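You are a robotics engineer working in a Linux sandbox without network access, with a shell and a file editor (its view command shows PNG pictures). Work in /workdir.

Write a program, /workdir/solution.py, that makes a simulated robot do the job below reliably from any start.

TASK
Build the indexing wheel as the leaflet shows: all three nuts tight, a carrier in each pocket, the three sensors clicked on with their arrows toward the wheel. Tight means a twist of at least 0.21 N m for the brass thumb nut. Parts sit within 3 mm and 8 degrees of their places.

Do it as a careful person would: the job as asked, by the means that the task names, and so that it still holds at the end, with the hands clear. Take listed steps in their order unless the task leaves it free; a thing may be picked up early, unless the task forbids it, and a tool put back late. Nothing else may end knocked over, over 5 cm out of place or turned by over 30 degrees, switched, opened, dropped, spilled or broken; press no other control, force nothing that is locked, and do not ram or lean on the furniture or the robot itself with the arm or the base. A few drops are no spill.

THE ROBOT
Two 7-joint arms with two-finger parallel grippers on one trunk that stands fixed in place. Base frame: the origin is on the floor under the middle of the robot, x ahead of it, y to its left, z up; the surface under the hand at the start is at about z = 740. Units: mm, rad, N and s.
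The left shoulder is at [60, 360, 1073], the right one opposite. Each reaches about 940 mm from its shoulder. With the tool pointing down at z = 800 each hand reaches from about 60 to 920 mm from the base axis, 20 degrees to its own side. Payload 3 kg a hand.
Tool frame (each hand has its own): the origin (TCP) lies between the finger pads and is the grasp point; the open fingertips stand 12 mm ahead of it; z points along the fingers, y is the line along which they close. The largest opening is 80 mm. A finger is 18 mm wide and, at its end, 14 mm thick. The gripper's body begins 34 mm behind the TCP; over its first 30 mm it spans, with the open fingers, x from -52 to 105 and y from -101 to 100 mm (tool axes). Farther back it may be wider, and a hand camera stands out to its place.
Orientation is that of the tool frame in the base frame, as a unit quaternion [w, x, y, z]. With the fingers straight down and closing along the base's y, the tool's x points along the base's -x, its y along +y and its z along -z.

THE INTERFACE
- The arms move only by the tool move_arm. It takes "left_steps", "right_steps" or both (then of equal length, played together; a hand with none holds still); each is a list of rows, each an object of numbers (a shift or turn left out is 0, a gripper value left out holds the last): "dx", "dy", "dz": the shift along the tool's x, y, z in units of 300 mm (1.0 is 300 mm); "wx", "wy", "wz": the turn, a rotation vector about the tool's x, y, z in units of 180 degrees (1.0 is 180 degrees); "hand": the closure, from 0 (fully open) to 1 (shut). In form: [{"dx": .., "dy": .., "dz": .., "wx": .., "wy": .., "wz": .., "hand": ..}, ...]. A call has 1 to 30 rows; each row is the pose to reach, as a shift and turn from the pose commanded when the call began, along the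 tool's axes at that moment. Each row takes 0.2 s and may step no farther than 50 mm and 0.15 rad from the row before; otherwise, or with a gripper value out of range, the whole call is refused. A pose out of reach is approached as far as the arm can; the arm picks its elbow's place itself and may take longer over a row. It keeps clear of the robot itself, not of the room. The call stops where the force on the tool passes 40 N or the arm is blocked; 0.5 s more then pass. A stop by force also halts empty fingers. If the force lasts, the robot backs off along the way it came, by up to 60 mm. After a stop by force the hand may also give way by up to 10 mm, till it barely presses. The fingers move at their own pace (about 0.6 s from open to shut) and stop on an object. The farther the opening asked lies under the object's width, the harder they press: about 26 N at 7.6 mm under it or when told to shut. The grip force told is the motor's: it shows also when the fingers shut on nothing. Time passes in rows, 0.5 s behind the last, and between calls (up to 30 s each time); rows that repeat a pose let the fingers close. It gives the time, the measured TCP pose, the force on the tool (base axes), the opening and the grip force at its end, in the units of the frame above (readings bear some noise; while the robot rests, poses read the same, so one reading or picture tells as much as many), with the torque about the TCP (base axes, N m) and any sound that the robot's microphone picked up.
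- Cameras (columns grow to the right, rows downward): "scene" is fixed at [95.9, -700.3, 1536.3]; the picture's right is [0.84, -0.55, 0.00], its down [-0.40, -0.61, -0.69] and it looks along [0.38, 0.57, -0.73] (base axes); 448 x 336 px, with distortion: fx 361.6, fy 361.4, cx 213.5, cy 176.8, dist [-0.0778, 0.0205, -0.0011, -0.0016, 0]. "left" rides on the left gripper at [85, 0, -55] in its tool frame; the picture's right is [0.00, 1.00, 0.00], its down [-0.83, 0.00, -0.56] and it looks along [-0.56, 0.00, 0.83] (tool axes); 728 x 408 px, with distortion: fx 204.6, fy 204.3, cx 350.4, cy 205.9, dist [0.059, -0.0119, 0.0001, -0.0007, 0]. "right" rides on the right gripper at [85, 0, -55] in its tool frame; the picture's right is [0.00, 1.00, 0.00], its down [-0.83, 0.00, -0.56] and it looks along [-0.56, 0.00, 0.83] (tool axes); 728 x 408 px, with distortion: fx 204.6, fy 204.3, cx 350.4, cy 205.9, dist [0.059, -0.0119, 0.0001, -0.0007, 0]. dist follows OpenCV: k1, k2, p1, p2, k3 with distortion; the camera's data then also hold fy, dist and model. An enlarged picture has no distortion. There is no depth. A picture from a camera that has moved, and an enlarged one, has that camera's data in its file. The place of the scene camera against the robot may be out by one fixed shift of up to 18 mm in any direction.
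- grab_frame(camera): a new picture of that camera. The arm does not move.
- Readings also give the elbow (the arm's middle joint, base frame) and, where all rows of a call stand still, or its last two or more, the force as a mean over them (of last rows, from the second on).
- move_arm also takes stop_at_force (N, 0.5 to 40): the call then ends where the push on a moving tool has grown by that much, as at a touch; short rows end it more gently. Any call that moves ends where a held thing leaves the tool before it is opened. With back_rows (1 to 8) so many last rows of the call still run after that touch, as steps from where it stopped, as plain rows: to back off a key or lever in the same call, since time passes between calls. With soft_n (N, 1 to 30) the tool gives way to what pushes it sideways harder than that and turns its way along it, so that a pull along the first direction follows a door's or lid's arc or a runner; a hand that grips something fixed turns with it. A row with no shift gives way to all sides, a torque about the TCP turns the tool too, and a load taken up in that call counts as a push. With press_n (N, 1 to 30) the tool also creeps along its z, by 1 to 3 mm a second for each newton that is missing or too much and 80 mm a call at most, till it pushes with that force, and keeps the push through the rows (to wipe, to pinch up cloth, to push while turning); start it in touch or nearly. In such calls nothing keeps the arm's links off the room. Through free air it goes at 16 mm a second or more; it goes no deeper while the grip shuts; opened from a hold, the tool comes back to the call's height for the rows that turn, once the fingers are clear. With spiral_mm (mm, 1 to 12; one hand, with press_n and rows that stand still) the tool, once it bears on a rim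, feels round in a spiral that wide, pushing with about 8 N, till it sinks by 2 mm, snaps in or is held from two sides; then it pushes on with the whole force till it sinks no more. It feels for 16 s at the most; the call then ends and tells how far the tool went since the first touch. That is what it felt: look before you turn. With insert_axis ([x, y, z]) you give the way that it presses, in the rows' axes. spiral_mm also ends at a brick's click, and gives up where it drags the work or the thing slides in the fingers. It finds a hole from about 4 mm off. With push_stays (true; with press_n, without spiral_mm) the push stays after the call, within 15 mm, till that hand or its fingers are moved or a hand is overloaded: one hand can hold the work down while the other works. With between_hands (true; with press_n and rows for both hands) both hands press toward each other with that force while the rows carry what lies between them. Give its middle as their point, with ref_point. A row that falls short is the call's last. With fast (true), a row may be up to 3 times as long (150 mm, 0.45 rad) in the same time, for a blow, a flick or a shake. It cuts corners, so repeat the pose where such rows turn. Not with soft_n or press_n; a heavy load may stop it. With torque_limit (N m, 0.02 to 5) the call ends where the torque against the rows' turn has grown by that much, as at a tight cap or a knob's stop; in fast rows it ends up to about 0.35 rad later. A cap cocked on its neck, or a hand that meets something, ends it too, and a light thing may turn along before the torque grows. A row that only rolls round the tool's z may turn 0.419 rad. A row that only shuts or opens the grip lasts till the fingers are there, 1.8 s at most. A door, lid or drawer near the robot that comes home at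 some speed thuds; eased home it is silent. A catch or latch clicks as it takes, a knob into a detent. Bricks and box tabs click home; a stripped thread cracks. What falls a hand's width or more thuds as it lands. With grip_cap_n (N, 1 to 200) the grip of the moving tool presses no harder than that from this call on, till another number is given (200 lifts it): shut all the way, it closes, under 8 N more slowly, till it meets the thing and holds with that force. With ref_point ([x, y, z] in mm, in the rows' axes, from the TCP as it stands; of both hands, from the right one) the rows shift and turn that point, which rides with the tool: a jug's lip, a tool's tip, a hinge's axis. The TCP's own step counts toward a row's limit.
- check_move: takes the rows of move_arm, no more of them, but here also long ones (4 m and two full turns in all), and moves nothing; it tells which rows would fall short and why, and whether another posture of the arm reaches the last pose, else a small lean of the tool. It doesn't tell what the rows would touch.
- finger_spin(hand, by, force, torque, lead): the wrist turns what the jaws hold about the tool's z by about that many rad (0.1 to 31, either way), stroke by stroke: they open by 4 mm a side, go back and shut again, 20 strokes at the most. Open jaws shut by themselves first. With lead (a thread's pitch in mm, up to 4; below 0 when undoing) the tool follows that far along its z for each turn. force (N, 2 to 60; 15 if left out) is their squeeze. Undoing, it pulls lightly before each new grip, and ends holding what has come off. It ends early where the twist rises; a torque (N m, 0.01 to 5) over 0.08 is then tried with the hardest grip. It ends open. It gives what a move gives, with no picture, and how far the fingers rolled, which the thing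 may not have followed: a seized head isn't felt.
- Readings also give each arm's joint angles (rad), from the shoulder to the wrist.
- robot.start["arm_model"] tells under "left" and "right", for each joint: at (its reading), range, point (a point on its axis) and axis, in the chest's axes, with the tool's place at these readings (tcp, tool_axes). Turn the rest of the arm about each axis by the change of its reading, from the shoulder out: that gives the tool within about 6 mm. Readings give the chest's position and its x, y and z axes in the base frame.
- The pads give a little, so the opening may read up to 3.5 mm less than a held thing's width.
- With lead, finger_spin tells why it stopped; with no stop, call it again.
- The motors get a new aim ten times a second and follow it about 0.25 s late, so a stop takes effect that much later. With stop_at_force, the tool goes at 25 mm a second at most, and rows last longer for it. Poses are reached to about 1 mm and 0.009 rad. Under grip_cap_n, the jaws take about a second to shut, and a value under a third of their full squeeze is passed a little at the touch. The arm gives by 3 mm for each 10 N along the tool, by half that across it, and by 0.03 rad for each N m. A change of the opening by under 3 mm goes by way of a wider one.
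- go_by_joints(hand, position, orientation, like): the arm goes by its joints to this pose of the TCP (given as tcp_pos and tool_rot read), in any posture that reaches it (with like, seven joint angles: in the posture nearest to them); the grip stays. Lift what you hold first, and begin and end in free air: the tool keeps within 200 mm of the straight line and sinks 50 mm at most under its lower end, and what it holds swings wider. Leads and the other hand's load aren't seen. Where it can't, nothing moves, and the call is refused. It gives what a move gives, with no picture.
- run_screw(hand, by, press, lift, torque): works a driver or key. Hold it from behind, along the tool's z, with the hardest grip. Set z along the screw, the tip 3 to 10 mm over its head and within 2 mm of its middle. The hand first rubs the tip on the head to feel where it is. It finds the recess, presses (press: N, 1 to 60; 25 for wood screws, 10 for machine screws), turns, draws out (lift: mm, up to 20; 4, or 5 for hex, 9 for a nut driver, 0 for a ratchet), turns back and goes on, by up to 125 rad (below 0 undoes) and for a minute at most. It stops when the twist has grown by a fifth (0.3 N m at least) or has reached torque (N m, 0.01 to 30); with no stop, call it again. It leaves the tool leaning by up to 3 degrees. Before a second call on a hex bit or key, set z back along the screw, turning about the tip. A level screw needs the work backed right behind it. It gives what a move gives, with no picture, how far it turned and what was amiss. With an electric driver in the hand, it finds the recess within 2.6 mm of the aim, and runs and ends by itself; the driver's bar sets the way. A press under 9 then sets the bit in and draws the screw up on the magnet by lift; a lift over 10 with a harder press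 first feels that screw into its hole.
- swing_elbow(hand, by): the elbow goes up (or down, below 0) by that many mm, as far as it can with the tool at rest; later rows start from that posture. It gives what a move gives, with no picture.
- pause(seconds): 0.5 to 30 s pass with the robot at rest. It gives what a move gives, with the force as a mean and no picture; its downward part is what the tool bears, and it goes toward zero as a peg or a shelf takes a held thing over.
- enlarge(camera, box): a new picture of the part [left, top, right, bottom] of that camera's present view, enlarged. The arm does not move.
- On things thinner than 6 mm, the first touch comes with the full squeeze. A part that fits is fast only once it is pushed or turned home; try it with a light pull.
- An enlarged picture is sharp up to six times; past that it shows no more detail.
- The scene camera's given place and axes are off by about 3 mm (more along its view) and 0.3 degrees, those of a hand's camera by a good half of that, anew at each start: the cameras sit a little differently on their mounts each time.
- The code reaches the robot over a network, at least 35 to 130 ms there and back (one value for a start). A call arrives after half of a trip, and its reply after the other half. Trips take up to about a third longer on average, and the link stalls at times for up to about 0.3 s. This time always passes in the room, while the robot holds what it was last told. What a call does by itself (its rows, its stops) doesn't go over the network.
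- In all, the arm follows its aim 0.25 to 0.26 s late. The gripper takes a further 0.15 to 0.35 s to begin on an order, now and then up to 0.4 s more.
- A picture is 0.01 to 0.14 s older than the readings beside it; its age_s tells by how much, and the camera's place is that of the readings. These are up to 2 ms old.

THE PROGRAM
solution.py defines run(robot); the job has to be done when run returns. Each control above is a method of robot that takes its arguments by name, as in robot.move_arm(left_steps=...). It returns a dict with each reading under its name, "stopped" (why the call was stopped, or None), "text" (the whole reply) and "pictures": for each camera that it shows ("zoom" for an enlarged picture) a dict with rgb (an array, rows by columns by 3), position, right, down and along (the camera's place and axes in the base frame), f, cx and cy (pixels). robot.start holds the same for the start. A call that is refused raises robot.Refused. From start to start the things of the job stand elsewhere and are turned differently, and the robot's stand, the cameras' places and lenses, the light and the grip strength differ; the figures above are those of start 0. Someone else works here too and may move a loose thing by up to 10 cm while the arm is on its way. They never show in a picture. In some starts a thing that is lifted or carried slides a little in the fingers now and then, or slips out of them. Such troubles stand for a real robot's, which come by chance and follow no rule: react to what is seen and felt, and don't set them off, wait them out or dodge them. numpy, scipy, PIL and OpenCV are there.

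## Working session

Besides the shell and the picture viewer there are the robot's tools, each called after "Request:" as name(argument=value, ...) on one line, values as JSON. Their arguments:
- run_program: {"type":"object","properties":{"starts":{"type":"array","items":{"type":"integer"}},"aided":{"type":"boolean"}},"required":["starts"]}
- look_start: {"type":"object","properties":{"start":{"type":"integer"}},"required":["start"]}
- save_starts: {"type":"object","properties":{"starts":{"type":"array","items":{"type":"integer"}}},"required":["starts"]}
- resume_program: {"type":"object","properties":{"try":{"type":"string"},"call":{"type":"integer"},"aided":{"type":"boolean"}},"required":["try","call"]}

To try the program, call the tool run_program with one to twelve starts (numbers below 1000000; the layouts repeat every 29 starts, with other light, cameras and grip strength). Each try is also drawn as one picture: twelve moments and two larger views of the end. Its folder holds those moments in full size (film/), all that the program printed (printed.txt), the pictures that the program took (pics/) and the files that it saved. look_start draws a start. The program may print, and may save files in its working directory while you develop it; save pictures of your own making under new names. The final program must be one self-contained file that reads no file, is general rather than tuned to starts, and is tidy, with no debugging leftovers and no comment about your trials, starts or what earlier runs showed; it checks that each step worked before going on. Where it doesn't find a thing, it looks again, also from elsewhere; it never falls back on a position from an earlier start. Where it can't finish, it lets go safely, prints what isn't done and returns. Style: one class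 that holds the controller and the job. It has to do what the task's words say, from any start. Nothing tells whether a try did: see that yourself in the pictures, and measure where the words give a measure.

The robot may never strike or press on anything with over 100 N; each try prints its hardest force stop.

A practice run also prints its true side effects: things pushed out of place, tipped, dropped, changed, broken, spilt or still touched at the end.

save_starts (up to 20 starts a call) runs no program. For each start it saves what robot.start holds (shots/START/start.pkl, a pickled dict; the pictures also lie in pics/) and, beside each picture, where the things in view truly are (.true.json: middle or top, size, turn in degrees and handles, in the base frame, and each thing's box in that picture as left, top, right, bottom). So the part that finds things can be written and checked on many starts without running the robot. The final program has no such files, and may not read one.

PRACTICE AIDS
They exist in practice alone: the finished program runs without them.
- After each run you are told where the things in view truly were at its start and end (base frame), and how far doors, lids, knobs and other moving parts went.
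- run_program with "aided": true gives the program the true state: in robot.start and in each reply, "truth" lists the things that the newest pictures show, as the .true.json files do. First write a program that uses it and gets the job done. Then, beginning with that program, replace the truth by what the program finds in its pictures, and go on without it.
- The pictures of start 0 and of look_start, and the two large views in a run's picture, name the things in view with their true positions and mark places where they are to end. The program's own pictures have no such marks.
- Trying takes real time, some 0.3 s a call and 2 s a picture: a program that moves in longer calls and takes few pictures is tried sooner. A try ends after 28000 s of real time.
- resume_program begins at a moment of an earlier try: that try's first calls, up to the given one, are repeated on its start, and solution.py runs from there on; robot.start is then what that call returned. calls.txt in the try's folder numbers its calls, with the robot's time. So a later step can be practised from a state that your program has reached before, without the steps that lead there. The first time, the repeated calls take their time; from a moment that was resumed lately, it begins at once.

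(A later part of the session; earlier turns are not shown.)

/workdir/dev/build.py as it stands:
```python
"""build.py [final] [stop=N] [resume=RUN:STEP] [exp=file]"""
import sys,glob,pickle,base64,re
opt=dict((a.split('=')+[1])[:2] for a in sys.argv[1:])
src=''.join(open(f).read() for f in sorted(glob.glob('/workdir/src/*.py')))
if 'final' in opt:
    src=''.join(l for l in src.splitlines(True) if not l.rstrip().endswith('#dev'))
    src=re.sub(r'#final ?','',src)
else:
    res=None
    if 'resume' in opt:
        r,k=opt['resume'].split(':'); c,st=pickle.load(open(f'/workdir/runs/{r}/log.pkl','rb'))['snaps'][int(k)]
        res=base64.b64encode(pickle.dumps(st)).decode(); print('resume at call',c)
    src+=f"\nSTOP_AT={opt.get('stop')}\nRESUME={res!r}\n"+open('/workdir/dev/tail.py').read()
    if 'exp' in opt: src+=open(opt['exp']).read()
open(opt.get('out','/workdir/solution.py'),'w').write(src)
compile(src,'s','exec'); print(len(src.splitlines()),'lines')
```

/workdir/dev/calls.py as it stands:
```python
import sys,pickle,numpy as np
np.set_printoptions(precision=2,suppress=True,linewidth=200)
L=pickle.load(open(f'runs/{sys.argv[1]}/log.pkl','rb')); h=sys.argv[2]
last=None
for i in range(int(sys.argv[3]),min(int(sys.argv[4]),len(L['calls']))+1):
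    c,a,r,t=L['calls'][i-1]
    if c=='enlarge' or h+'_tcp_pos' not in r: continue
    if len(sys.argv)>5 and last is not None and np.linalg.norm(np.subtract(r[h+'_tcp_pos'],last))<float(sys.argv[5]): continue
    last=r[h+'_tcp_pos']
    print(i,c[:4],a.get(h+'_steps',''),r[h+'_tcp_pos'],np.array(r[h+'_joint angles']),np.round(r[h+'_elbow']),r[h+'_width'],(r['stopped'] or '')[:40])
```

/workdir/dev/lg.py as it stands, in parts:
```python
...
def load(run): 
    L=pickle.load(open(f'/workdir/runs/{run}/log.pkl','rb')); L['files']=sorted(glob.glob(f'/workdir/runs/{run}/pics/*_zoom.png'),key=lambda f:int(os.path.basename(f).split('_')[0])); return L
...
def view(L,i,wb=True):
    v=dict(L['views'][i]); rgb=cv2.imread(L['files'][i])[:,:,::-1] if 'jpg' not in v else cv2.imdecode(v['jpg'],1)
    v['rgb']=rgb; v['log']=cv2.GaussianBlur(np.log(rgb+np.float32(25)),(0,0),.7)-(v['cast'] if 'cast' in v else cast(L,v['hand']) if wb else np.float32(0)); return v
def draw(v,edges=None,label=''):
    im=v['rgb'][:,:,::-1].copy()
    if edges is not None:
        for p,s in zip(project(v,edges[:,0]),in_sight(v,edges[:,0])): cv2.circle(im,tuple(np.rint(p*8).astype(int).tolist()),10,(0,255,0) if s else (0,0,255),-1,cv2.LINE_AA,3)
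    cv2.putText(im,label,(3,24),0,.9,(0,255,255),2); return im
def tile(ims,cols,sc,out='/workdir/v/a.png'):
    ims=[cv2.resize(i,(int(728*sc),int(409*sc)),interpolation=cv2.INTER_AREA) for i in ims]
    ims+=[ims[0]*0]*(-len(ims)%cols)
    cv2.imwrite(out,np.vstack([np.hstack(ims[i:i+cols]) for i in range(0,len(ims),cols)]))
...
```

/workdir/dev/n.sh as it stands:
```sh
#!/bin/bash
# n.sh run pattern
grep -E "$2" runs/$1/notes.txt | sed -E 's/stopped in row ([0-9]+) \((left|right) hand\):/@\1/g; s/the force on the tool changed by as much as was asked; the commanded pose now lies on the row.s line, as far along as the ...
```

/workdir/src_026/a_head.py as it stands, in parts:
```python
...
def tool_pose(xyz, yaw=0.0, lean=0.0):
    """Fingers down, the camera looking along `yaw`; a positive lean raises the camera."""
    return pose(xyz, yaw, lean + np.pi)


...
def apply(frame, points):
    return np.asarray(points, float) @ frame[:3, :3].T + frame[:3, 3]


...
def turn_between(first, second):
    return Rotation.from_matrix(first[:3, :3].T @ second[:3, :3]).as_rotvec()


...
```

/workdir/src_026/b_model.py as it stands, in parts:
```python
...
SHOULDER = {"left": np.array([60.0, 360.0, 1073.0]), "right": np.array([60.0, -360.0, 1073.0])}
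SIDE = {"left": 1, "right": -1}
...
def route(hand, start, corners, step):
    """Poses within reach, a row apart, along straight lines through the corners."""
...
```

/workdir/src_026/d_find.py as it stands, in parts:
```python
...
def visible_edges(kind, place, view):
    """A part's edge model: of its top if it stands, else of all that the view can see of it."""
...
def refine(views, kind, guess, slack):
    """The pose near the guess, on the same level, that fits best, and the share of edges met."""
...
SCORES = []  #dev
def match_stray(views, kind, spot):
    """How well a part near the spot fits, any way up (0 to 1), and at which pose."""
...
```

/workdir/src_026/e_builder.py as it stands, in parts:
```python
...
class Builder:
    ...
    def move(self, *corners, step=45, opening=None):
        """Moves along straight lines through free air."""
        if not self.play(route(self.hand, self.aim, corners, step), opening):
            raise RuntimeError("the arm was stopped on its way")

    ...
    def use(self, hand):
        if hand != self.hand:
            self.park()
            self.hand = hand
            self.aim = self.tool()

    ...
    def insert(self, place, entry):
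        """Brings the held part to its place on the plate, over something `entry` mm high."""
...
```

```bash
cd /workdir && python3 dev/calls.py 026_start29 left 1037 1054; python3 - <<'E'
import sys; sys.path.insert(0,'/workdir/dev')
from lg import *
L=load('026_start29'); S=L['snaps'][19][1]; print(S['loose'],S['sides'],S['plate'][:3,3])
print(L['calls'][1040][1], L['calls'][1040][2]['t'], L['calls'][1039][2]['t'])
E
grep -hE 'leant|blocked|other arm|out of reach' runs/02[36]*/notes.txt | grep -v '#19' | cut -c1-200; cat dev/ik.py dev/q7.py
```

```text
1037 paus  [660.2, 349.8, 1220.1] [ 0.03  0.13 -0.01  1.52  0.    1.49  0.02] [ 181.  363. 1376.] 34.1 
1039 move  [660.1, 349.6, 1220.1] [ 0.03  0.13 -0.01  1.52  0.    1.49  0.02] [ 181.  363. 1376.] 34.1 
1040 go_b  [660.2, 349.9, 1220.0] [ 0.03  0.13 -0.02  1.52  0.    1.49  0.02] [ 181.  363. 1376.] 34.1 
1041 move 20 [659.5, 349.6, 1220.2] [-1.06  0.33  1.28  1.51 -0.32  1.53  0.23] [ 189.  430. 1362.] 34.1 stopped in row 1 (left hand): the arm wa
1042 move 1 [659.5, 350.1, 1220.1] [-1.06  0.33  1.28  1.51 -0.32  1.53  0.23] [ 189.  430. 1362.] 34.1 
1043 move 1 [659.5, 350.0, 1220.1] [-1.06  0.33  1.28  1.51 -0.32  1.53  0.23] [ 189.  430. 1362.] 34.1 
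1044 move 18 [290.8, -300.4, 1028.7] [-1.44 -0.75  2.33  1.28  0.77  1.52  0.87] [  86.   99. 1263.] 80.0 
1045 go_b  [290.6, -300.9, 1029.6] [-1.31 -0.9   2.03  1.26  1.    1.64  0.79] [  63.   80. 1242.] 80.0 
1046 go_b  [290.4, -300.8, 1029.9] [-1.23 -1.15  1.67  1.23  1.33  1.84  0.72] [  42.   60. 1196.] 80.0 
1047 go_b  [290.6, -300.8, 1030.3] [-1.23 -1.19  1.62  1.23  1.38  1.88  0.71] [  40.   53. 1186.] 80.0 
1048 move 1 [290.2, -301.5, 1030.1] [-1.23 -1.19  1.62  1.23  1.38  1.88  0.72] [  40.   53. 1186.] 80.0 
1049 paus  [290.1, -301.5, 1030.1] [-1.23 -1.19  1.62  1.23  1.38  1.88  0.72] [  40.   53. 1186.] 80.0 
1051 move 22 [279.8, -323.4, 988.5] [-1.69 -0.82  2.8   1.05  0.25  1.52 -0.02] [ 124.   82. 1230.] 38.1 
1052 move 1 [279.8, -323.3, 988.5] [-1.69 -0.82  2.8   1.05  0.25  1.52 -0.02] [ 124.   82. 1230.] 38.1 
1053 move 1 [279.8, -323.3, 988.4] [-1.69 -0.82  2.8   1.05  0.25  1.52 -0.02] [ 124.   82. 1230.] 38.1 
1054 move 10 [290.4, -300.6, 1029.7] [-1.42 -0.76  2.29  1.28  0.79  1.53  0.85] [  82.   92. 1266.] 80.0 
[('scanner', array([[   0.79,   -0.61,    0.  ,  255.3 ],
       [   0.61,    0.79,    0.  , -378.81],
       [   0.  ,    0.  ,    1.  ,  740.  ],
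       [   0.  ,    0.  ,    0.  ,    1.  ]]))] {'left': np.float64(542.0), 'right': np.float64(-682.0)} [450.08  20.   785.7 ]
{'left_steps': 20} 1523.7 1521.1
import sys; sys.path.insert(0,'/workdir/dev')
from q7 import *
AM={h:{k:np.array(v,float) for k,v in m.items()} for h,m in pickle.load(open('/workdir/shots/0/start.pkl','rb'))['arm_model'].items() if h in SIDE}
def fk(h,q):
    m=AM[h]; Rs=Rotation.from_rotvec(m['axis']*(q-m['at'])[:,None]).as_matrix(); R=np.eye(3); t=np.array([0,0,1073.]); P=[];A=[]
    for k in range(7):
        P.append(R@m['point'][k]+t); A.append(R@m['axis'][k]); t=t+R@(m['point'][k]-Rs[k]@m['point'][k]); R=R@Rs[k]
    T=np.eye(4); T[:3,:3]=R@m['tool_axes'].T; T[:3,3]=R@m['tcp']+t
    return T,np.array(P),np.array(A)
def step(h,q,target,W=np.ones(7),gain=0,home=None,n=4):
    for k in range(n):
        T,P,A=fk(h,q); e=np.r_[(target-T)[:3,3]/1000,T[:3,:3]@turn_between(T,target)]
        J=np.vstack([np.cross(A,T[:3,3]-P).T/1000,A.T]); Ji=(W[:,None]*J.T)@np.linalg.inv((J*W)@J.T+2e-4*np.eye(6))
        q=q+Ji@e*(.5 if k==0 else 1)
        if gain and k==0: q=q+gain*(np.eye(7)-Ji@J)@(home-q)
    return q
if __name__=='__main__':
  S=[]
  for d in sorted(glob.glob('runs/018*'))[:6]:
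    L=pickle.load(open(d+'/log.pkl','rb')); prev=None
    for c,a,r,t in L['calls']:
        if 'left_tcp_pos' not in r: continue
        h='left' if 'left_steps' in a else 'right'
        if c=='move_arm' and prev and len(a)==1 and not r['stopped']:
            rows=route(h,toolof(prev,h),[toolof(r,h)],45)
            if len(rows)==a[h+'_steps']>2: S.append((h,np.array(prev[h+'_joint angles']),rows,np.array(r[h+'_joint angles'])))
        prev=r
  print(len(S))
  def ev(**k):
    E=[]
    for h,q,rows,q1 in S[::2]:
        for T in rows: q=step(h,q,T,**k)
        E.append(np.r_[q[0]-q1[0],(fk(h,q)[1][3]-fk(h,q1)[1][3])[1]])
    return np.percentile(np.abs(E),[50,90,100],axis=0).T.ravel()
  print(ev()); print(ev(gain=.01,home=AM['left']['range'].mean(1)))
import sys; sys.path.insert(0,'/workdir/dev')
from lg import *
def toolof(r,h): return nudged(np.eye(4),r[h+'_tcp_pos'],Rotation.from_quat(np.roll(r[h+'_tool_rot'],-1)).as_rotvec())
if __name__=='__main__':
  D={'left':[],'right':[]}
  for d in sorted(glob.glob(f'runs/{sys.argv[1]}*')):
    L=pickle.load(open(d+'/log.pkl','rb')); last={}
    for i,(c,a,r,t) in enumerate(L['calls']):
        if c not in('move_arm','go_by_joints'): continue
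        h='left' if 'left_steps' in a or a.get('hand')=='left' else 'right'
        q=np.array(r[h+'_joint angles']); T=toolof(r,h); w=wrist_roll(h,T); D[h].append((w,q[6]+.785,azimuth(h,T)))
        if q[6]>1.9 or q[6]<-3.4 or (c=='move_arm' and abs(q[0]-.15+.55*SIDE[h]*azimuth(h,T))>.75 and abs(q[0]-last.get(h,q[0]))>.4) or (h=='left' and r['left_elbow'][1]>402): print(d[14:],i+1,c[:2],h[0],a.get(h+'_steps'),T[:3,3].round(),'roll %.2f az %.2f'%(w,azimuth(h,T)),q,round(r[h+'_elbow'][1]))
        last[h]=q[0]
  for h in D:
    x=np.array(D[h]); print(h,np.percentile(x[:,1]-x[:,0],[0,1,10,50,90,99,100]))
```

```bash
cd /workdir && grep -h scanner runs/01*_start0/notes.txt runs/01*_start0/printed.txt 2>/dev/null | grep -v stock | cut -c1-200 | head; python3 - <<'E'
import sys; sys.path.insert(0,'/workdir/dev')
from lg import *
seen=set()
for d in sorted(glob.glob('runs/026*')+glob.glob('runs/023*')+glob.glob('runs/018*'))[::-1]:
    n=int(d.split('start')[1])%29
    if n in seen: continue
    seen.add(n); L=load(d[5:]); S=L['snaps'][0][1]
    for k,p in S['loose']:
        for h in SIDE:
            r=np.linalg.norm(p[:2,3]-SHOULDER[h][:2])
            if r<262:
                used=[x.split()[6] for x in L['notes'] if ' pick '+k in x and np.linalg.norm(np.array(x.split('[')[1].split(']')[0].split(),float)-p[:2,3])<3]
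                print(d[5:],k,p[:2,3].round(),h,round(r),used)
print(len(seen))
E
cat > dev/x9.py <<'E'

def EXPERIMENT(b):
    b.use('right'); b.use('left')
    b.move(tool_pose((480,20,890),-1.2))
    def chk(T):
        rows=[]
        for target in route(b.hand,b.aim,[T],45)[:30]:
            row = np.r_[apply(np.linalg.inv(b.aim), target[:3, 3]) / 300, turn_between(b.aim, target) / np.pi]
            rows.append(dict(zip(("dx", "dy", "dz", "wx", "wy", "wz"), row.round(7).tolist())))
        return b.robot.check_move(left_steps=rows)
    t=time.time(); out=[]
    r=chk(tool_pose((255,-379,886),-2.48)); print({k:v for k,v in r.items() if k!='pictures'},time.time()-t)
    for z in (886,1030,800):
      for x in (255,285,315,345):
        for y in (-440,-380,-300,-200):
            for yaw in (-2.48,-0.91,2.24):
                if time.time()-t<900: out.append((x,y,z,yaw,chk(tool_pose((x,y,z),yaw))['text']))
    pickle.dump(out,open('chk.pkl','wb')); print(len(out),time.time()-t)
E
python3 dev/build.py exp=dev/x9.py
```

```text
c484 v102 t1202 #19 plan scanner left 6.22 -2.47 0.00
c489 v103 t1213 #19 pick scanner left [ 254.48 -378.17] [ 0.47 -0.64] 0.90
026_start57 carrier [ 311. -336.] right 252 ['left']
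026_start48 collar [300. 372.] left 240 ['right']
026_start46 ring [300. 292.] left 250 ['right']
026_start46 nut [301. 452.] left 258 ['right']
026_start44 collar [300. 424.] left 248 ['left']
026_start35 spacer [295. 299.] left 243 ['right']
026_start30 ring [274. 347.] left 214 ['right']
026_start30 spacer [ 284. -323.] right 227 ['left']
026_start29 spacer [279. 319.] left 223 ['right']
026_start29 scanner [ 255. -379.] right 196 []
026_start29 nut [251. 205.] left 246 ['right']
023_start24 spacer [268. 360.] left 208 ['right']
018_start7 nut [292. 359.] left 232 ['right']
018_start7 nut [ 301. -362.] right 241 ['left']
018_start3 carrier [ 301. -260.] right 261 ['left']
018_start2 nut [294. 265.] left 253 ['right']
018_start13 nut [313. 392.] left 255 ['left']
018_start11 nut [282. 337.] left 224 ['right']
29
1592 lines
```

Request:
run_program(starts=[29])

```text
start 29: the program ran to its end; ended at 28 s after 150 calls; force stops 0; side effects: none; picture: runs/027_start29/film.png
truly, at the start (base frame, mm): white spacer middle [320.0, 278.0, 748.0], turned 74.0 degrees; white spacer middle [400.0, 444.0, 748.0], turned 84.0 degrees; white spacer middle [341.0, -154.0, 748.0], turned 139.0 degrees; white spacer middle [279.0, 319.0, 748.0], turned 119.0 degrees; curved guide rail middle [430.0, -167.0, 745.0], turned 139.0 degrees; curved guide rail middle [420.0, 260.0, 745.0], turned -176.0 degrees; green thrust ring middle [291.0, -59.0, 745.0], turned 26.0 degrees; purple star wheel middle [521.0, 226.0, 748.0], turned 175.0 degrees; purple star wheel middle [526.0, 417.0, 748.0], turned 37.0 degrees; steel clamp collar middle [398.0, 365.0, 744.0], turned -117.0 degrees; white test carrier middle [457.0, -285.0, 763.0], turned 7.0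 degrees; white test carrier middle [339.0, -414.0, 763.0], turned -157.0 degrees; white test carrier middle [664.0, -369.0, 763.0], turned -152.0 degrees; white test carrier middle [510.0, -437.0, 763.0], turned -42.0 degrees; brass thumb nut middle [303.0, -224.0, 748.0], turned -178.0 degrees; brass thumb nut middle [318.0, 209.0, 748.0], turned -79.0 degrees
truly, at the end (base frame, mm): white spacer middle [320.0, 278.0, 748.0], turned 74.0 degrees; white spacer middle [400.0, 444.0, 748.0], turned 84.0 degrees; white spacer middle [341.0, -154.0, 748.0], turned 139.0 degrees; white spacer middle [279.0, 319.0, 748.0], turned 119.0 degrees; curved guide rail middle [430.0, -167.0, 745.0], turned 139.0 degrees; curved guide rail middle [420.0, 260.0, 745.0], turned -176.0 degrees; green thrust ring middle [291.0, -59.0, 745.0], turned 26.0 degrees; purple star wheel middle [521.0, 226.0, 748.0], turned 175.0 degrees; purple star wheel middle [526.0, 417.0, 748.0], turned 37.0 degrees; steel clamp collar middle [398.0, 365.0, 744.0], turned -117.0 degrees; white test carrier middle [457.0, -285.0, 763.0], turned 7.0 degrees; white test carrier middle [339.0, -414.0, 763.0], turned -157.0 degrees; white test carrier middle [664.0, -369.0, 763.0], turned -152.0 degrees; white test carrier middle [510.0, -437.0, 763.0], turned -42.0 degrees; brass thumb nut middle [303.0, -224.0, 748.0], turned -178.0 degrees; brass thumb nut middle [318.0, 209.0, 748.0], turned -79.0 degrees
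{'stopped': None, 'text': 'every row is in reach', 'every row is in reach': ''} 0.7087419033050537
144 44.36059021949768
fitted 0 sim 9 real 53 []
```

```bash
cd /workdir && python3 - <<'E'
import pickle
o=pickle.load(open('runs/027_start29/chk.pkl','rb'))
for x in o:
    if x[4]!='every row is in reach': print(x[:4],x[4][:330].replace('\n',' | '))
E
grep -l 'c484 v102 t1202' runs/01*_start0/notes.txt;  python3 dev/calls.py 012_start0 left 483 495; python3 dev/calls.py 026_start29 right 1037 1042
```

```text
(255, -440, 886, -2.48) left hand would fall short: row 13 (row 13: the arm would meet the other arm; short by 21.0 mm and 0.087 rad; no clear posture reaches the last pose from here; it does with the tool turned by [-0.524, 0.07, -0.035] rad about the base axes)
(255, -440, 886, -0.91) left hand would fall short: row 13 (row 13: the arm would meet the other arm; short by 21.0 mm and 0.07 rad; no clear posture reaches the last pose from here; it does with the tool turned by [-0.524, 0.07, -0.035] rad about the base axes)
(255, -440, 886, 2.24) left hand would fall short: row 24, 25 (row 24: the arm would meet the other arm; short by 10.0 mm and 0.07 rad; no clear posture reaches the last pose from here; it does with the tool turned by [-0.524, 0.052, -0.035] rad about the base axes)
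(255, -440, 1030, -2.48) left hand would fall short: row 12, 13 (row 12: the arm would meet the other arm; short by 11.0 mm and 0.052 rad; no clear posture reaches the last pose from here; it does with the tool turned by [-0.262, 0.035, -0.017] rad about the base axes)
(255, -440, 1030, -0.91) left hand would fall short: row 12, 13 (row 12: the arm would meet the other arm; short by 11.0 mm and 0.035 rad; no clear posture reaches the last pose from here; it does with the tool turned by [-0.524, 0.052, -0.052] rad about the base axes)
(255, -440, 1030, 2.24) left hand would fall short: row 24, 25, 26 (row 24: the arm would meet the other arm; short by 11.0 mm and 0.07 rad; no clear posture reaches the last pose from here; it does with the tool turned by [-0.262, 0.035, -0.017] rad about the base axes)
runs/012_start0/notes.txt
483 paus  [620.5, 348.9, 1220.1] [-0.17  0.    0.18  1.69  0.    1.46  0.02] [ 143.  358. 1390.] 34.5 
485 move  [620.6, 349.0, 1220.0] [-0.17  0.    0.18  1.69  0.    1.46  0.02] [ 143.  358. 1390.] 34.5 
486 go_b  [620.7, 348.6, 1220.0] [-0.17  0.    0.18  1.69  0.    1.46  0.02] [ 143.  358. 1390.] 34.5 
487 move 22 [260.1, -367.4, 891.7] [ 0.78  1.07  0.87  1.2  -0.8   1.22 -0.81] [ 231.  105. 1178.] 51.3 
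488 paus  [260.1, -367.4, 891.7] [ 0.78  1.07  0.87  1.19 -0.79  1.22 -0.81] [ 231.  105. 1178.] 51.3 
490 move 6 [254.3, -378.6, 789.2] [ 0.86  1.24  0.78  1.09 -0.84  1.1  -0.83] [ 222.   79. 1119.] 51.3 
491 move 6 [254.7, -379.2, 768.4] [ 0.88  1.28  0.76  1.06 -0.85  1.08 -0.85] [ 219.   74. 1108.] 51.3 
492 move 1 [254.6, -379.2, 768.2] [ 0.88  1.28  0.76  1.05 -0.84  1.09 -0.85] [ 221.   75. 1105.] 39.4 
493 move 22 [533.6, -0.2, 900.8] [-0.21  0.57  0.91  2.02 -0.6   0.84  0.92] [ 282.  338. 1311.] 39.4 
494 move 2 [548.3, 20.3, 883.5] [-0.2   0.58  0.84  2.02 -0.61  0.8   1.01] [ 288.  344. 1311.] 39.4 
495 paus  [548.4, 20.4, 883.3] [-0.2   0.58  0.84  2.02 -0.61  0.8   1.01] [ 288.  344. 1311.] 39.4 
1037 paus  [357.1, -8.9, 891.0] [ 0.42  0.07  0.44  2.54 -0.06  0.53  0.91] [ 132. -286. 1383.] 24.2 
1039 move 5 [356.6, -9.5, 1059.7] [ 0.44 -0.28  0.41  2.38  0.13  1.01  0.76] [  33. -336. 1399.] 24.2 
1040 go_b  [659.4, -349.1, 1220.0] [ 0.04  0.13 -0.02  1.52  0.    1.49  0.02] [ 182. -355. 1377.] 24.2 
1041 move  [660.4, -349.4, 1220.2] [ 0.04  0.13 -0.02  1.52  0.    1.49  0.02] [ 181. -356. 1379.] 24.2 stopped in row 1 (left hand): the arm wa
1042 move  [660.4, -349.4, 1220.3] [ 0.04  0.13 -0.02  1.52  0.    1.49  0.02] [ 181. -356. 1379.] 24.2 
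```

```bash
cd /workdir && dev/n.sh 026_start34 ' #0 ' 700 | grep -E 'stock|EXAM' ; dev/n.sh 026_start39 'EXAMINE' 900 | sed -E 's/.*EXAMINE ([a-z]+) (\[[^]]*\]) ([0-9]) \[[^]]*\] \[\(\(([0-9.]+).*/\1 \2 \3 \4/' | tr '\n' ';'; cat > dev/z3.py <<'E'
import sys,time; sys.path.insert(0,'/workdir/dev')
from lg import *
ims=[]
for a in sys.argv[1:]:
    if 'start' in a: L=load(a); continue
    tag,i,k=[e for e in L['keep'] if e[0]=='EXAMINE' and e[1]==int(a)][0]
    vs=[view(L,j) for j in range(i-k[2]+1,i+1)]; kind,spot=k[:2]; spot=np.r_[spot[:2],740 if spot[2]<780 else spot[2]]
    s,P=match_stray(vs,kind,spot); print(i,s,str(SCORES[-1][:3]).replace('np.float64',''))
    ims+=[draw(v,apply(P,visible_edges(kind,P,v)),f'{i} {refine([v],kind,P,2)[1]:.2f}') for v in vs]; ims+=[ims[0]*0]*(-len(ims)%4)
tile(ims,4,.65)
E
python3 dev/z3.py 026_start34 120 126 138
```

```text
c75 v22 #0 stock 20 [('carrier', [618.0, -179.0]), ('carrier', [534.0, -317.0]), ('spacer', [338.0, 77.0]), ('carrier', [636.0, -278.0]), ('spacer', [304.0, -15.0]), ('carrier', [557.0, -120.0]), ('spacer', [454.0, -311.0]), ('wheel', [579.0, 234.0]), ('ring', [468.0, 271.0]), ('nut', [327.0, -263.0]), ('spacer', [573.0, -262.0]), ('wheel', [564.0, 413.0]), ('nut', [337.0, 296.0]), ('nut', [348.0, 350.0]), ('collar', [347.0, 416.0]), ('rail', [353.0, 198.0]), ('rail', [443.0, -140.0]), ('sensor', [349.0, -72.0]), ('sensor', [377.0, -390.0]), ('scanner', [468.0, -201.0])]
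nut [446.1 187.18 740. ] 4 0.86;nut [435.2 330.08 740. ] 4 0.78;carrier [335.57 13.38 740. ] 4 0.13;carrier [ 628.27 -293.58 740. ] 4 0.17;carrier [450.76 9.9 785.7 ] 4 0.13;carrier [ 842.05 -180.73 740. ] 1 0.14;carrier [343.08 -1.21 740. ] 4 0.11;carrier [504.38 1.31 785.7 ] 4 0.18;carrier [480.13 18.88 785.7 ] 4 0.18;carrier [605.26 25.61 785.7 ] 4 0.2;carrier [694.92 5.68 740. ] 4 0.15;carrier [507.98 -1.81 785.7 ] 4 0.15;carrier [593.56 115.9 785.7 ] 4 0.1;carrier [249.01 398.35 740. ] 2 0.19;carrier [ 601.22 -202.05 740. ] 4 0.15;carrier [ 399.19 -145.05 740. ] 4 0.14;carrier [406.07 -73.15 785.7 ] 4 0.09;carrier [ 841.81 -181.02 740. ] 1 0.14;carrier [450.6 6.94 785.7 ] 4 0.12;carrier [342.13 1.78 740. ] 4 0.11;carrier [504.31 0.83 785.7 ] 4 0.18;carrier [479.45 18.73 785.7 ] 4 0.15;carrier [545.34 -3.93 785.7 ] 4 0.18;carrier [587.79 68.98 785.7 ] 4 0.13;carrier [509. -6.66 785.7 ] 4 0.19;carrier [536.11 49.26 785.7 ] 4 0.18;carrier [586.4 25.01 785.7 ] 4 0.18;carrier [503.17 39.32 785.7 ] 4 0.17;carrier [ 833.32 -180.43 740. ] 1 0.13;120 0.5565558787704257 [((0.56), (0.0), [-1, 0, 0], [-0.6, 0.8]), ((0.27), (0.0), [0, 0, 1], [0.0, 0.0]), ((0.27), (0.0), [0, 0, 1], [0.0, 0.0])]
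126 0.5327431287212031 [((0.53), (0.0), [-1, 0, 0], [0.9, -0.4]), ((0.28), (0.0), [0, 0, 1], [0.0, 0.0]), ((0.27), (0.0), [0, 0, 1], [0.0, 0.0])]
138 0.8383989952907893 [((0.84), (0.0), [0, 0, 1], [0.0, 0.0]), ((0.83), (0.0), [0, 0, 1], [0.0, 0.0]), ((0.83), (0.0), [0, 0, 1], [0.0, 0.0])]
```

View /workdir/v/a.png

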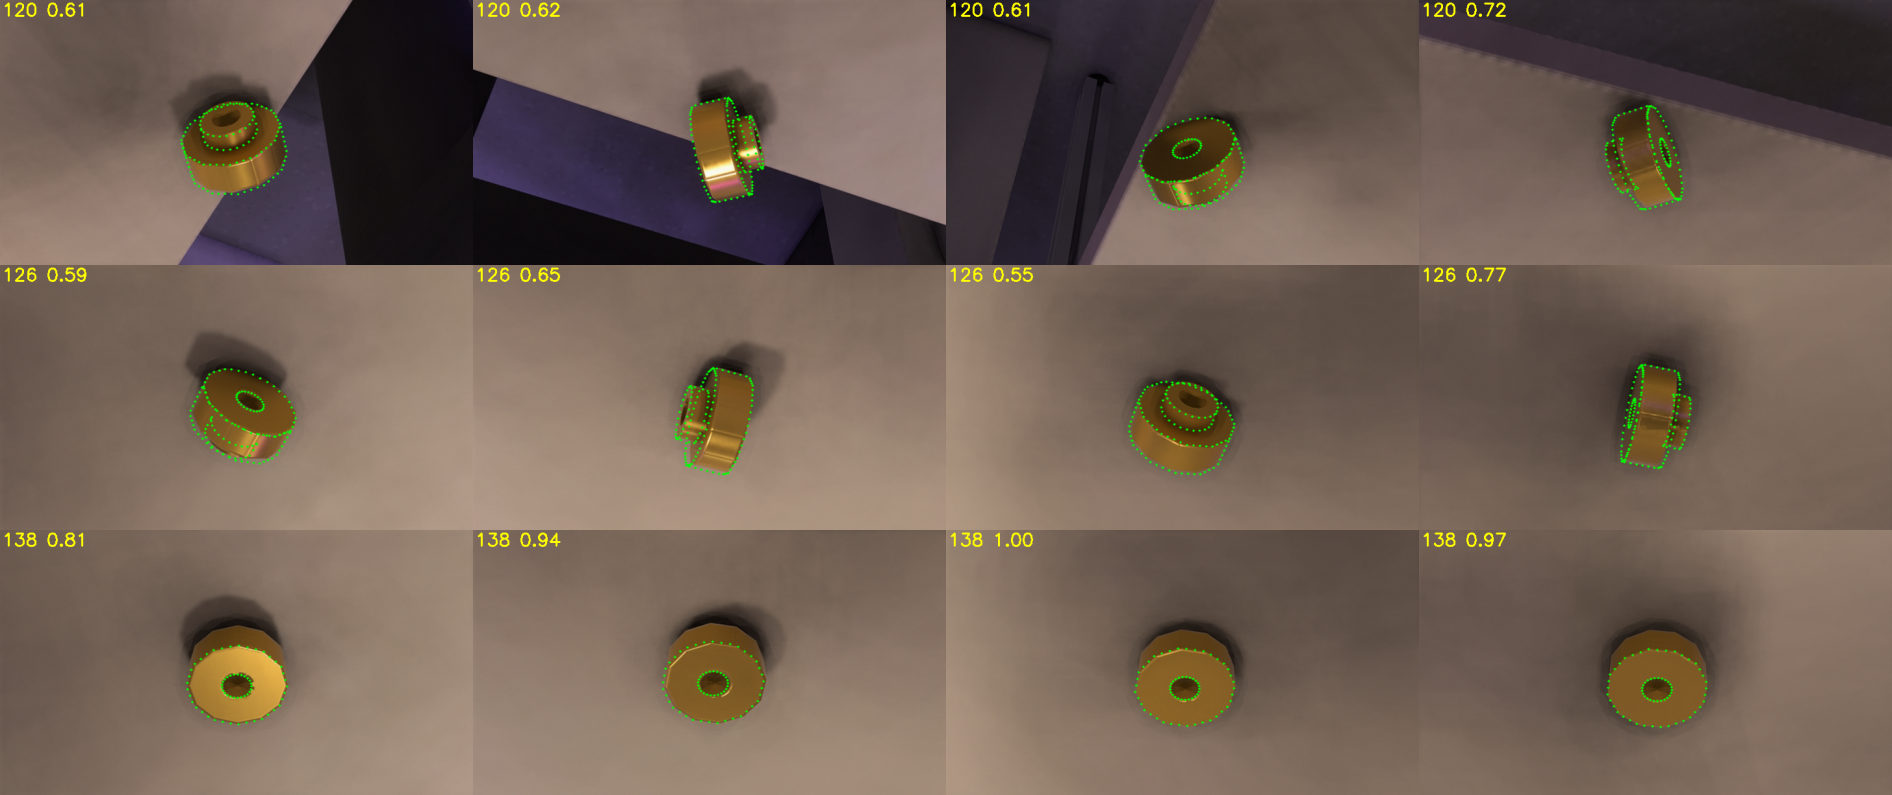

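```bash
cd /workdir && cat > dev/z4.py <<'E'
import sys,glob,re,numpy as np
np.set_printoptions(precision=2,suppress=True,linewidth=200)
from collections import defaultdict
D=defaultdict(list)
for pat in sys.argv[1:]:
  for f in sorted(glob.glob(f'runs/{pat}*/notes.txt')):
    first=set(); ag=defaultdict(int)
    for l in open(f):
        w=l.split()
        if len(w)<5 or w[3][0]!='#': continue
        k=int(w[3][1:]); tag=w[4]; n=[float(x) for x in re.findall(r'-?\d+\.\d*',' '.join(w[5:]))]
        if tag=='plan' and k not in first: first.add(k); D['plan',k].append(n[0])
        if tag=='inspect': D['off',k].append(np.hypot(*n[:2])); D['ishare',k].append(n[3])
        if tag=='pick': D['pshare',k].append(n[4])
        if tag=='hold': D['hshare',k].append(n[6])
        if tag in('AGAIN','SPIRAL'): ag[tag,k]+=1
    for k in first:
        for t in('AGAIN','SPIRAL'): D[t,k].append(ag[t,k])
for k in range(20):
    print(k,'plan',np.percentile(D['plan',k],[50,100]).round(),'off',np.percentile(D['off',k],[50,90,100]).round(1),'insp',np.sort(D['ishare',k])[:3],'pick',np.sort(D['pshare',k])[:3],'hold',np.sort(D['hshare',k])[:3],'spi',np.bincount(D['SPIRAL',k]),'again',np.bincount(D['AGAIN',k]))
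E
python3 dev/z4.py 023 026; grep -h TROUBLE runs/026*/notes.txt | grep -v '#19' | cut -d' ' -f4- | cut -c1-100; for s in 30 33 44 50; do dev/n.sh 026_start$s '#13 (above|lower|SPI|miss|AGAIN|insp)' 110; done
```

```text
0 plan [7. 7.] off [0.6 1.  1.2] insp [0.6  0.62 0.68] pick [0.86 0.89 0.9 ] hold [0.72 0.72 0.73] spi [24] again [24]
1 plan [7. 8.] off [0.5 0.9 1.1] insp [0.67 0.67 0.67] pick [0.86 0.89 0.95] hold [0.73 0.74 0.75] spi [24] again [24]
2 plan [ 9. 10.] off [0.4 0.9 1.1] insp [0.71 0.71 0.71] pick [0.   0.84 0.89] hold [0.68 0.7  0.71] spi [22  2] again [24]
3 plan [ 9. 12.] off [0.5 0.9 1.4] insp [0.67 0.68 0.68] pick [0.13 0.21 0.24] hold [0.67 0.68 0.7 ] spi [24] again [24]
4 plan [ 9. 12.] off [0.8 1.1 1.4] insp [0.81 0.85 0.86] pick [0.   0.92 0.92] hold [0.81 0.81 0.83] spi [23] again [23]
5 plan [10. 14.] off [0.7 0.9 1.1] insp [0.75 0.76 0.77] pick [0.86 0.88 0.91] hold [0.83 0.84 0.84] spi [22] again [21  0  1]
6 plan [4. 5.] off [0.8 1.2 1.4] insp [0.66 0.77 0.87] pick [0.82 0.84 0.84] hold [0.75 0.82 0.83] spi [21  1] again [22]
7 plan [4. 7.] off [0.7 1.4 2.1] insp [0.74 0.79 0.81] pick [0.   0.   0.84] hold [0.81 0.82 0.83] spi [18  4] again [22]
8 plan [ 9. 16.] off [0.4 0.9 1.2] insp [0.75 0.75 0.76] pick [0.   0.97 0.97] hold [0.75 0.75 0.76] spi [21  1] again [22]
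9 plan [ 9. 10.] off [0.5 0.7 0.8] insp [0.76 0.77 0.79] pick [0.87 0.89 0.92] hold [0.7  0.72 0.74] spi [20  2] again [22]
10 plan [5. 6.] off [0.3 0.7 0.8] insp [0.78 0.8  0.82] pick [0.92 0.94 0.95] hold [0.77 0.77 0.79] spi [19  3] again [22]
11 plan [4. 6.] off [0.7 1.  1.3] insp [0.75 0.76 0.81] pick [0.29 0.33 0.94] hold [0.82 0.83 0.83] spi [21  1] again [22]
12 plan [4. 6.] off [0.5 0.9 1.2] insp [0.68 0.74 0.79] pick [0.53 0.56 0.59] hold [0.78 0.81 0.81] spi [16  5] again [21]
13 plan [4. 5.] off [0.6 1.  1.4] insp [0.62 0.7  0.71] pick [0.7  0.73 0.76] hold [0.72 0.73 0.73] spi [ 4 14  3] again [15  6]
14 plan [5. 6.] off [0.7 1.2 1.5] insp [0.59 0.62 0.65] pick [0.67 0.68 0.7 ] hold [0.57 0.69 0.74] spi [10 11] again [20  1]
15 plan [5. 6.] off [0.6 1.3 1.6] insp [0.59 0.65 0.65] pick [0.71 0.71 0.73] hold [0.75 0.75 0.75] spi [11  7  3] again [15  6]
16 plan [5. 6.] off [0.8 1.4 1.5] insp [0.51 0.54 0.56] pick [0.67 0.71 0.75] hold [0.54 0.56 0.56] spi [20] again [20]
17 plan [5. 5.] off [0.8 1.7 1.9] insp [0.87 0.89 0.9 ] pick [0.71 0.78 0.81] hold [0.81 0.82 0.83] spi [15  5] again [20]
18 plan [ 5. 59.] off [0.7 1.3 1.8] insp [0.86 0.86 0.89] pick [0.57 0.63 0.67] hold [0.82 0.83 0.84] spi [19  1] again [20]
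19 plan [ 5. 11.] off [0.9 1.4 1.9] insp [0.57 0.61 0.66] pick [0.67 0.69 0.69] hold [0.85 0.86 0.86] spi [13  7] again [18  2]
#18 TROUBLE the sensor slipped out of the fingers [436.   13.4 899.1]
#3 TROUBLE something keeps the fingers from the spacer [609.9 204.7 767.9]
#4 TROUBLE the rail is no longer where it was [ 488.2 -397.   808.6]
#11 TROUBLE the collar is no longer where it was [ 325.  -260.   809.5]
#12 TROUBLE the nut slipped out of the fingers [ 393.3 -146.5  890.6]
#12 TROUBLE the nut slipped out of the fingers [ 397.6 -151.   889.8]
#12 TROUBLE the nut is no longer where it was [481.  329.2 814.6]
#7 TROUBLE the nut is no longer where it was [317.9 226.2 810.9]
#7 TROUBLE the nut is no longer where it was [355.1 175.1 810.8]
#13 TROUBLE the carrier slipped out of the fingers [434.2 -33.4 919.7]
#8 TROUBLE the ring is no longer where it was [297.9 291.1 807.6]
#2 TROUBLE the spacer is no longer where it was [ 565.4 -205.9  809.5]
#10 TROUBLE the wheel slipped out of the fingers [516.4 116.9 894.6]
#11 TROUBLE the collar is no longer where it was [342.4 247.8 807.8]
c702 v104 #13 above [-0.59 0.1 -0.89]
c703 v104 #13 lower [-0.49 -0.2 30.81] [ 0.4 -0.1 0.1] @4 TOUCH
c704 v104 #13 SPIRAL [-0.29 -0.9 0.11] [0.4 0.4 0.2] the right tool went since the first touch: [0.0, -0.9, -3
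c707 v105 #13 miss [-0.6 0.24 0.71] [4.1 2.72]
c712 v106 #13 inspect [-0.17 -0.1 ] -0.00 0.75
c802 v115 #13 above [ 0.1 -0.72 -0.03]
c804 v115 #13 lower [ 0.2 0.28 20.67] [-0.1 -0.7 0. ] @3 TOUCH
c805 v115 #13 SPIRAL [ 0.5 -1.12 0.47] [-0.1 -0.8 0.7] the right tool went since the first touch: [0.0, -1.6, 
c808 v116 #13 miss [ 1.17 -1.15 1.4 ] [-3.69 8.48]
c808 v116 #13 AGAIN
c818 v118 #13 above [ 0.54 -0.37 0.58]
c820 v118 #13 lower [0.74 0.03 0.48] [-0.8 -0.5 1.4] @8 TOUCH
c822 v119 #13 miss [0.65 0.07 0.48] [0.42 4.59]
c827 v120 #13 inspect [0.92 0.09] -0.00 0.62
c719 v107 #13 above [-0.25 0.28 0.32]
c720 v107 #13 lower [ 0.05 0.28 30.92] [ 0.1 -0.9 0.3] @6 TOUCH
c721 v107 #13 SPIRAL [-0.05 -0.22 20.52] [-0.1 0.1 0.3] the right tool went since the first touch: [-0.5, -0.4
c724 v108 #13 miss [-0.12 0.34 21.44] [ -5.94 -10.28]
c724 v108 #13 AGAIN
c734 v110 #13 above [-0.37 0.47 0.32]
c736 v110 #13 lower [-0.07 0.37 20.72] [0.8 0.1 0.2] @3 TOUCH
c737 v110 #13 SPIRAL [0.83 0.47 0.22] [-0.6 -0.2 -0.6] the right tool went since the first touch: [0.9, 0.0, -
c740 v111 #13 miss [-0.36 0.04 1.01] [ 1.88 -2.22]
c745 v112 #13 inspect [-0.33 0.02] 0.00 0.79
c803 v107 #13 above [ 1.24 -1.2 -0.44]
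c804 v107 #13 lower [ 2.24 -0.5 30.86] [ 0.4 -0.4 0. ] @6 TOUCH
c805 v107 #13 SPIRAL [ 1.84 -1.2 19.96] [-0.2 -0.9 0.7] the right tool went since the first touch: [-0.5, -0.9
c808 v108 #13 miss [-0.18 -0.3 21.12] [ 2.42 -12.2 ]
c808 v108 #13 AGAIN
c818 v110 #13 above [-0.22 0.46 0.26]
c820 v110 #13 lower [0.68 0.16 3.56] [-0.2 -0.9 0.1] @8 TOUCH
c822 v111 #13 miss [0.68 0.34 3.58] [ 0.08 -3.85]
c827 v112 #13 inspect [0.58 0.34] -0.00 0.70
```

```bash
cd /workdir && dev/n.sh 026_start33 '#3 (plan|pick|TRO|grip|settle)' 130; cat > dev/cl.py <<'E'
import pickle,numpy as np,sys
np.set_printoptions(precision=2,suppress=True,linewidth=200)
L=pickle.load(open(f'/workdir/runs/{sys.argv[1]}/log.pkl','rb'))
for i in range(int(sys.argv[2]),int(sys.argv[3])+1):
    c,ar,re,t=L['calls'][i-1]
    if c not in('move_arm','go_by_joints'): continue
    h='left' if 'left_steps' in ar or ar.get('hand')=='left' else 'right'
    print(i,c[:4],list(ar.items())[:2] if c=='move_arm' else h,re['t'],re.get(h+'_tcp_pos'),re.get(h+'_contact_force'),re.get(h+'_width'),np.array(re[h+'_joint angles']),(re.get('stopped') or '')[11:70])
E
n=$(grep '#3 TROUBLE' runs/026_start33/notes.txt | cut -d' ' -f1 | tr -d c); python3 dev/cl.py 026_start33 $((n-5)) $((n+1)); for s in 44 54; do python3 - <<E
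import pickle,os
L=pickle.load(open('runs/026_start$s/log.pkl','rb'))
for i,(c,ar,re,t) in enumerate(L['calls']):
    if 'limit at' in str(re.get('stopped')): print([n[:70] for n in L['notes'] if i-4<int(n.split()[0][1:])<i+3],flush=True); os.system(f'python3 dev/cl.py 026_start$s {i-1} {i+2}')
E
done
```

```text
c158 v40 #3 plan spacer left 8.85 0.52 -0.79
c166 v41 #3 pick spacer left [604.99 208.15] [-0.62 0.39] 0.97
c167 v41 #3 TROUBLE something keeps the fingers from the spacer [609.9 204.7 767.9]
c171 v41 #3 settle 0.51 [0.32 0.25 0.34] [0.51 0.23 0.13] 276.20
c176 v42 #3 plan spacer left 13.42 -2.36 -1.57
c179 v42 #3 settle 0.51 [0.28 0.32 0.38] [0.48 0.3 0.18] 266.40
c184 v43 #3 pick spacer left [604.36 207.82] [0.13 0.47] 0.97
c187 v43 #3 grip 16.20 17.92 [-0.59 0.11 -0.2 ]
162 move [('left_steps', 5)] 233.9 [599.9, 212.8, 885.4] [-0.4, -0.4, 0.7] 30.0 [ 0.17  0.31  0.09  2.19 -0.04  0.65  0.81] 
163 move [('left_steps', 1)] 234.7 [599.8, 213.0, 884.9] [-0.6, 0.6, 0.0] 30.0 [ 0.18  0.31  0.09  2.19 -0.04  0.65  0.81] 
164 move [('left_steps', 3)] 236.1 [609.1, 207.3, 808.2] [0.0, -0.5, 0.5] 30.0 [ 0.2   0.5   0.07  2.13 -0.07  0.51  0.85] 
167 move [('left_steps', 13), ('stop_at_force', 6)] 240.6 [609.9, 204.7, 767.9] [-0.1, 0.5, -0.2] 30.0 [ 0.21  0.6   0.06  2.1  -0.08  0.44  0.85] row 13 (left hand): the force on the tool changed by as muc
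168 move [('left_steps', 7), ('stop_at_force', 15)] 243.4 [609.0, 204.1, 788.8] [-0.7, 0.7, 0.8] 30.0 [ 0.21  0.55  0.06  2.12 -0.07  0.47  0.85] 
['c488 v80 t712 #9 hold [-0.07  0.02  0.07] [0.53 0.25 0.47] 0.87', 'c489 v80 t714 #9 above [ 0.82 -0.36 -0.07]', 'c491 v80 t719 #9 lower [-0.28  0.04 23.43] [-1.   0.9 -1.1] stopped in', 'c492 v80 t733 #9 SPIRAL [-0.48  0.74 -3.27] [0.3 0.  1.3] the left too']
490 move [('left_steps', 7), ('stop_at_force', 6)] 716.4 [500.8, 20.8, 864.8] [0.4, -0.3, -0.4] 31.2 [ 0.61  0.34  0.04  2.2  -0.03  0.59 -0.88] 
491 move [('left_steps', 13), ('stop_at_force', 7)] 718.6 [499.9, 21.0, 844.5] [-1.0, 0.9, -1.1] 31.2 [ 0.61  0.39  0.05  2.2  -0.04  0.55 -0.88] row 8 (left hand): the force on the tool changed by as much
492 move [('left_steps', 2), ('press_n', 8)] 733.2 [499.7, 21.7, 817.8] [0.3, 0.0, 1.3] 31.2 [ 0.58  0.44  0.07  2.21 -0.05  0.47 -0.88] row 2 (left hand): the force on the tool passed its limit a
493 move [('left_steps', 1)] 734.0 [499.8, 21.5, 817.9] [-3.0, 0.4, -0.9] 31.2 [ 0.58  0.44  0.07  2.21 -0.05  0.47 -0.88] 
['c459 v74 t648 #8 hold [ 0.12 -0.   -0.07] [0.77 1.42 0.  ] 0.98', 'c460 v74 t650 #8 above [2.13 0.68 0.08]', 'c462 v74 t654 #8 lower [ 1.23 -0.32 18.48] [-0.1  0.1  0.4] stopped in', 'c463 v74 t657 #8 SPIRAL [-0.07 -0.12 -2.52] [-0.5 -1.2 -0.5] the left ']
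461 move [('left_steps', 7), ('stop_at_force', 6)] 651.8 [552.2, 21.5, 859.2] [0.2, 0.2, 0.1] 31.5 [ 0.5   0.45  0.1   2.04 -0.07  0.65 -0.91] 
462 move [('left_steps', 12), ('stop_at_force', 7)] 654.0 [551.4, 20.9, 838.8] [-0.1, 0.1, 0.4] 31.0 [ 0.51  0.49  0.1   2.04 -0.07  0.61 -0.9 ] row 8 (left hand): the force on the tool changed by as much
463 move [('left_steps', 2), ('press_n', 8)] 656.9 [550.1, 21.1, 817.8] [-0.5, -1.2, -0.5] 31.0 [ 0.51  0.53  0.09  2.04 -0.08  0.57 -0.9 ] row 2 (left hand): the force on the tool passed its limit a
464 move [('left_steps', 1)] 657.7 [550.1, 21.1, 818.1] [-0.2, -0.1, -0.5] 31.0 [ 0.51  0.53  0.09  2.04 -0.08  0.57 -0.9 ] 
```

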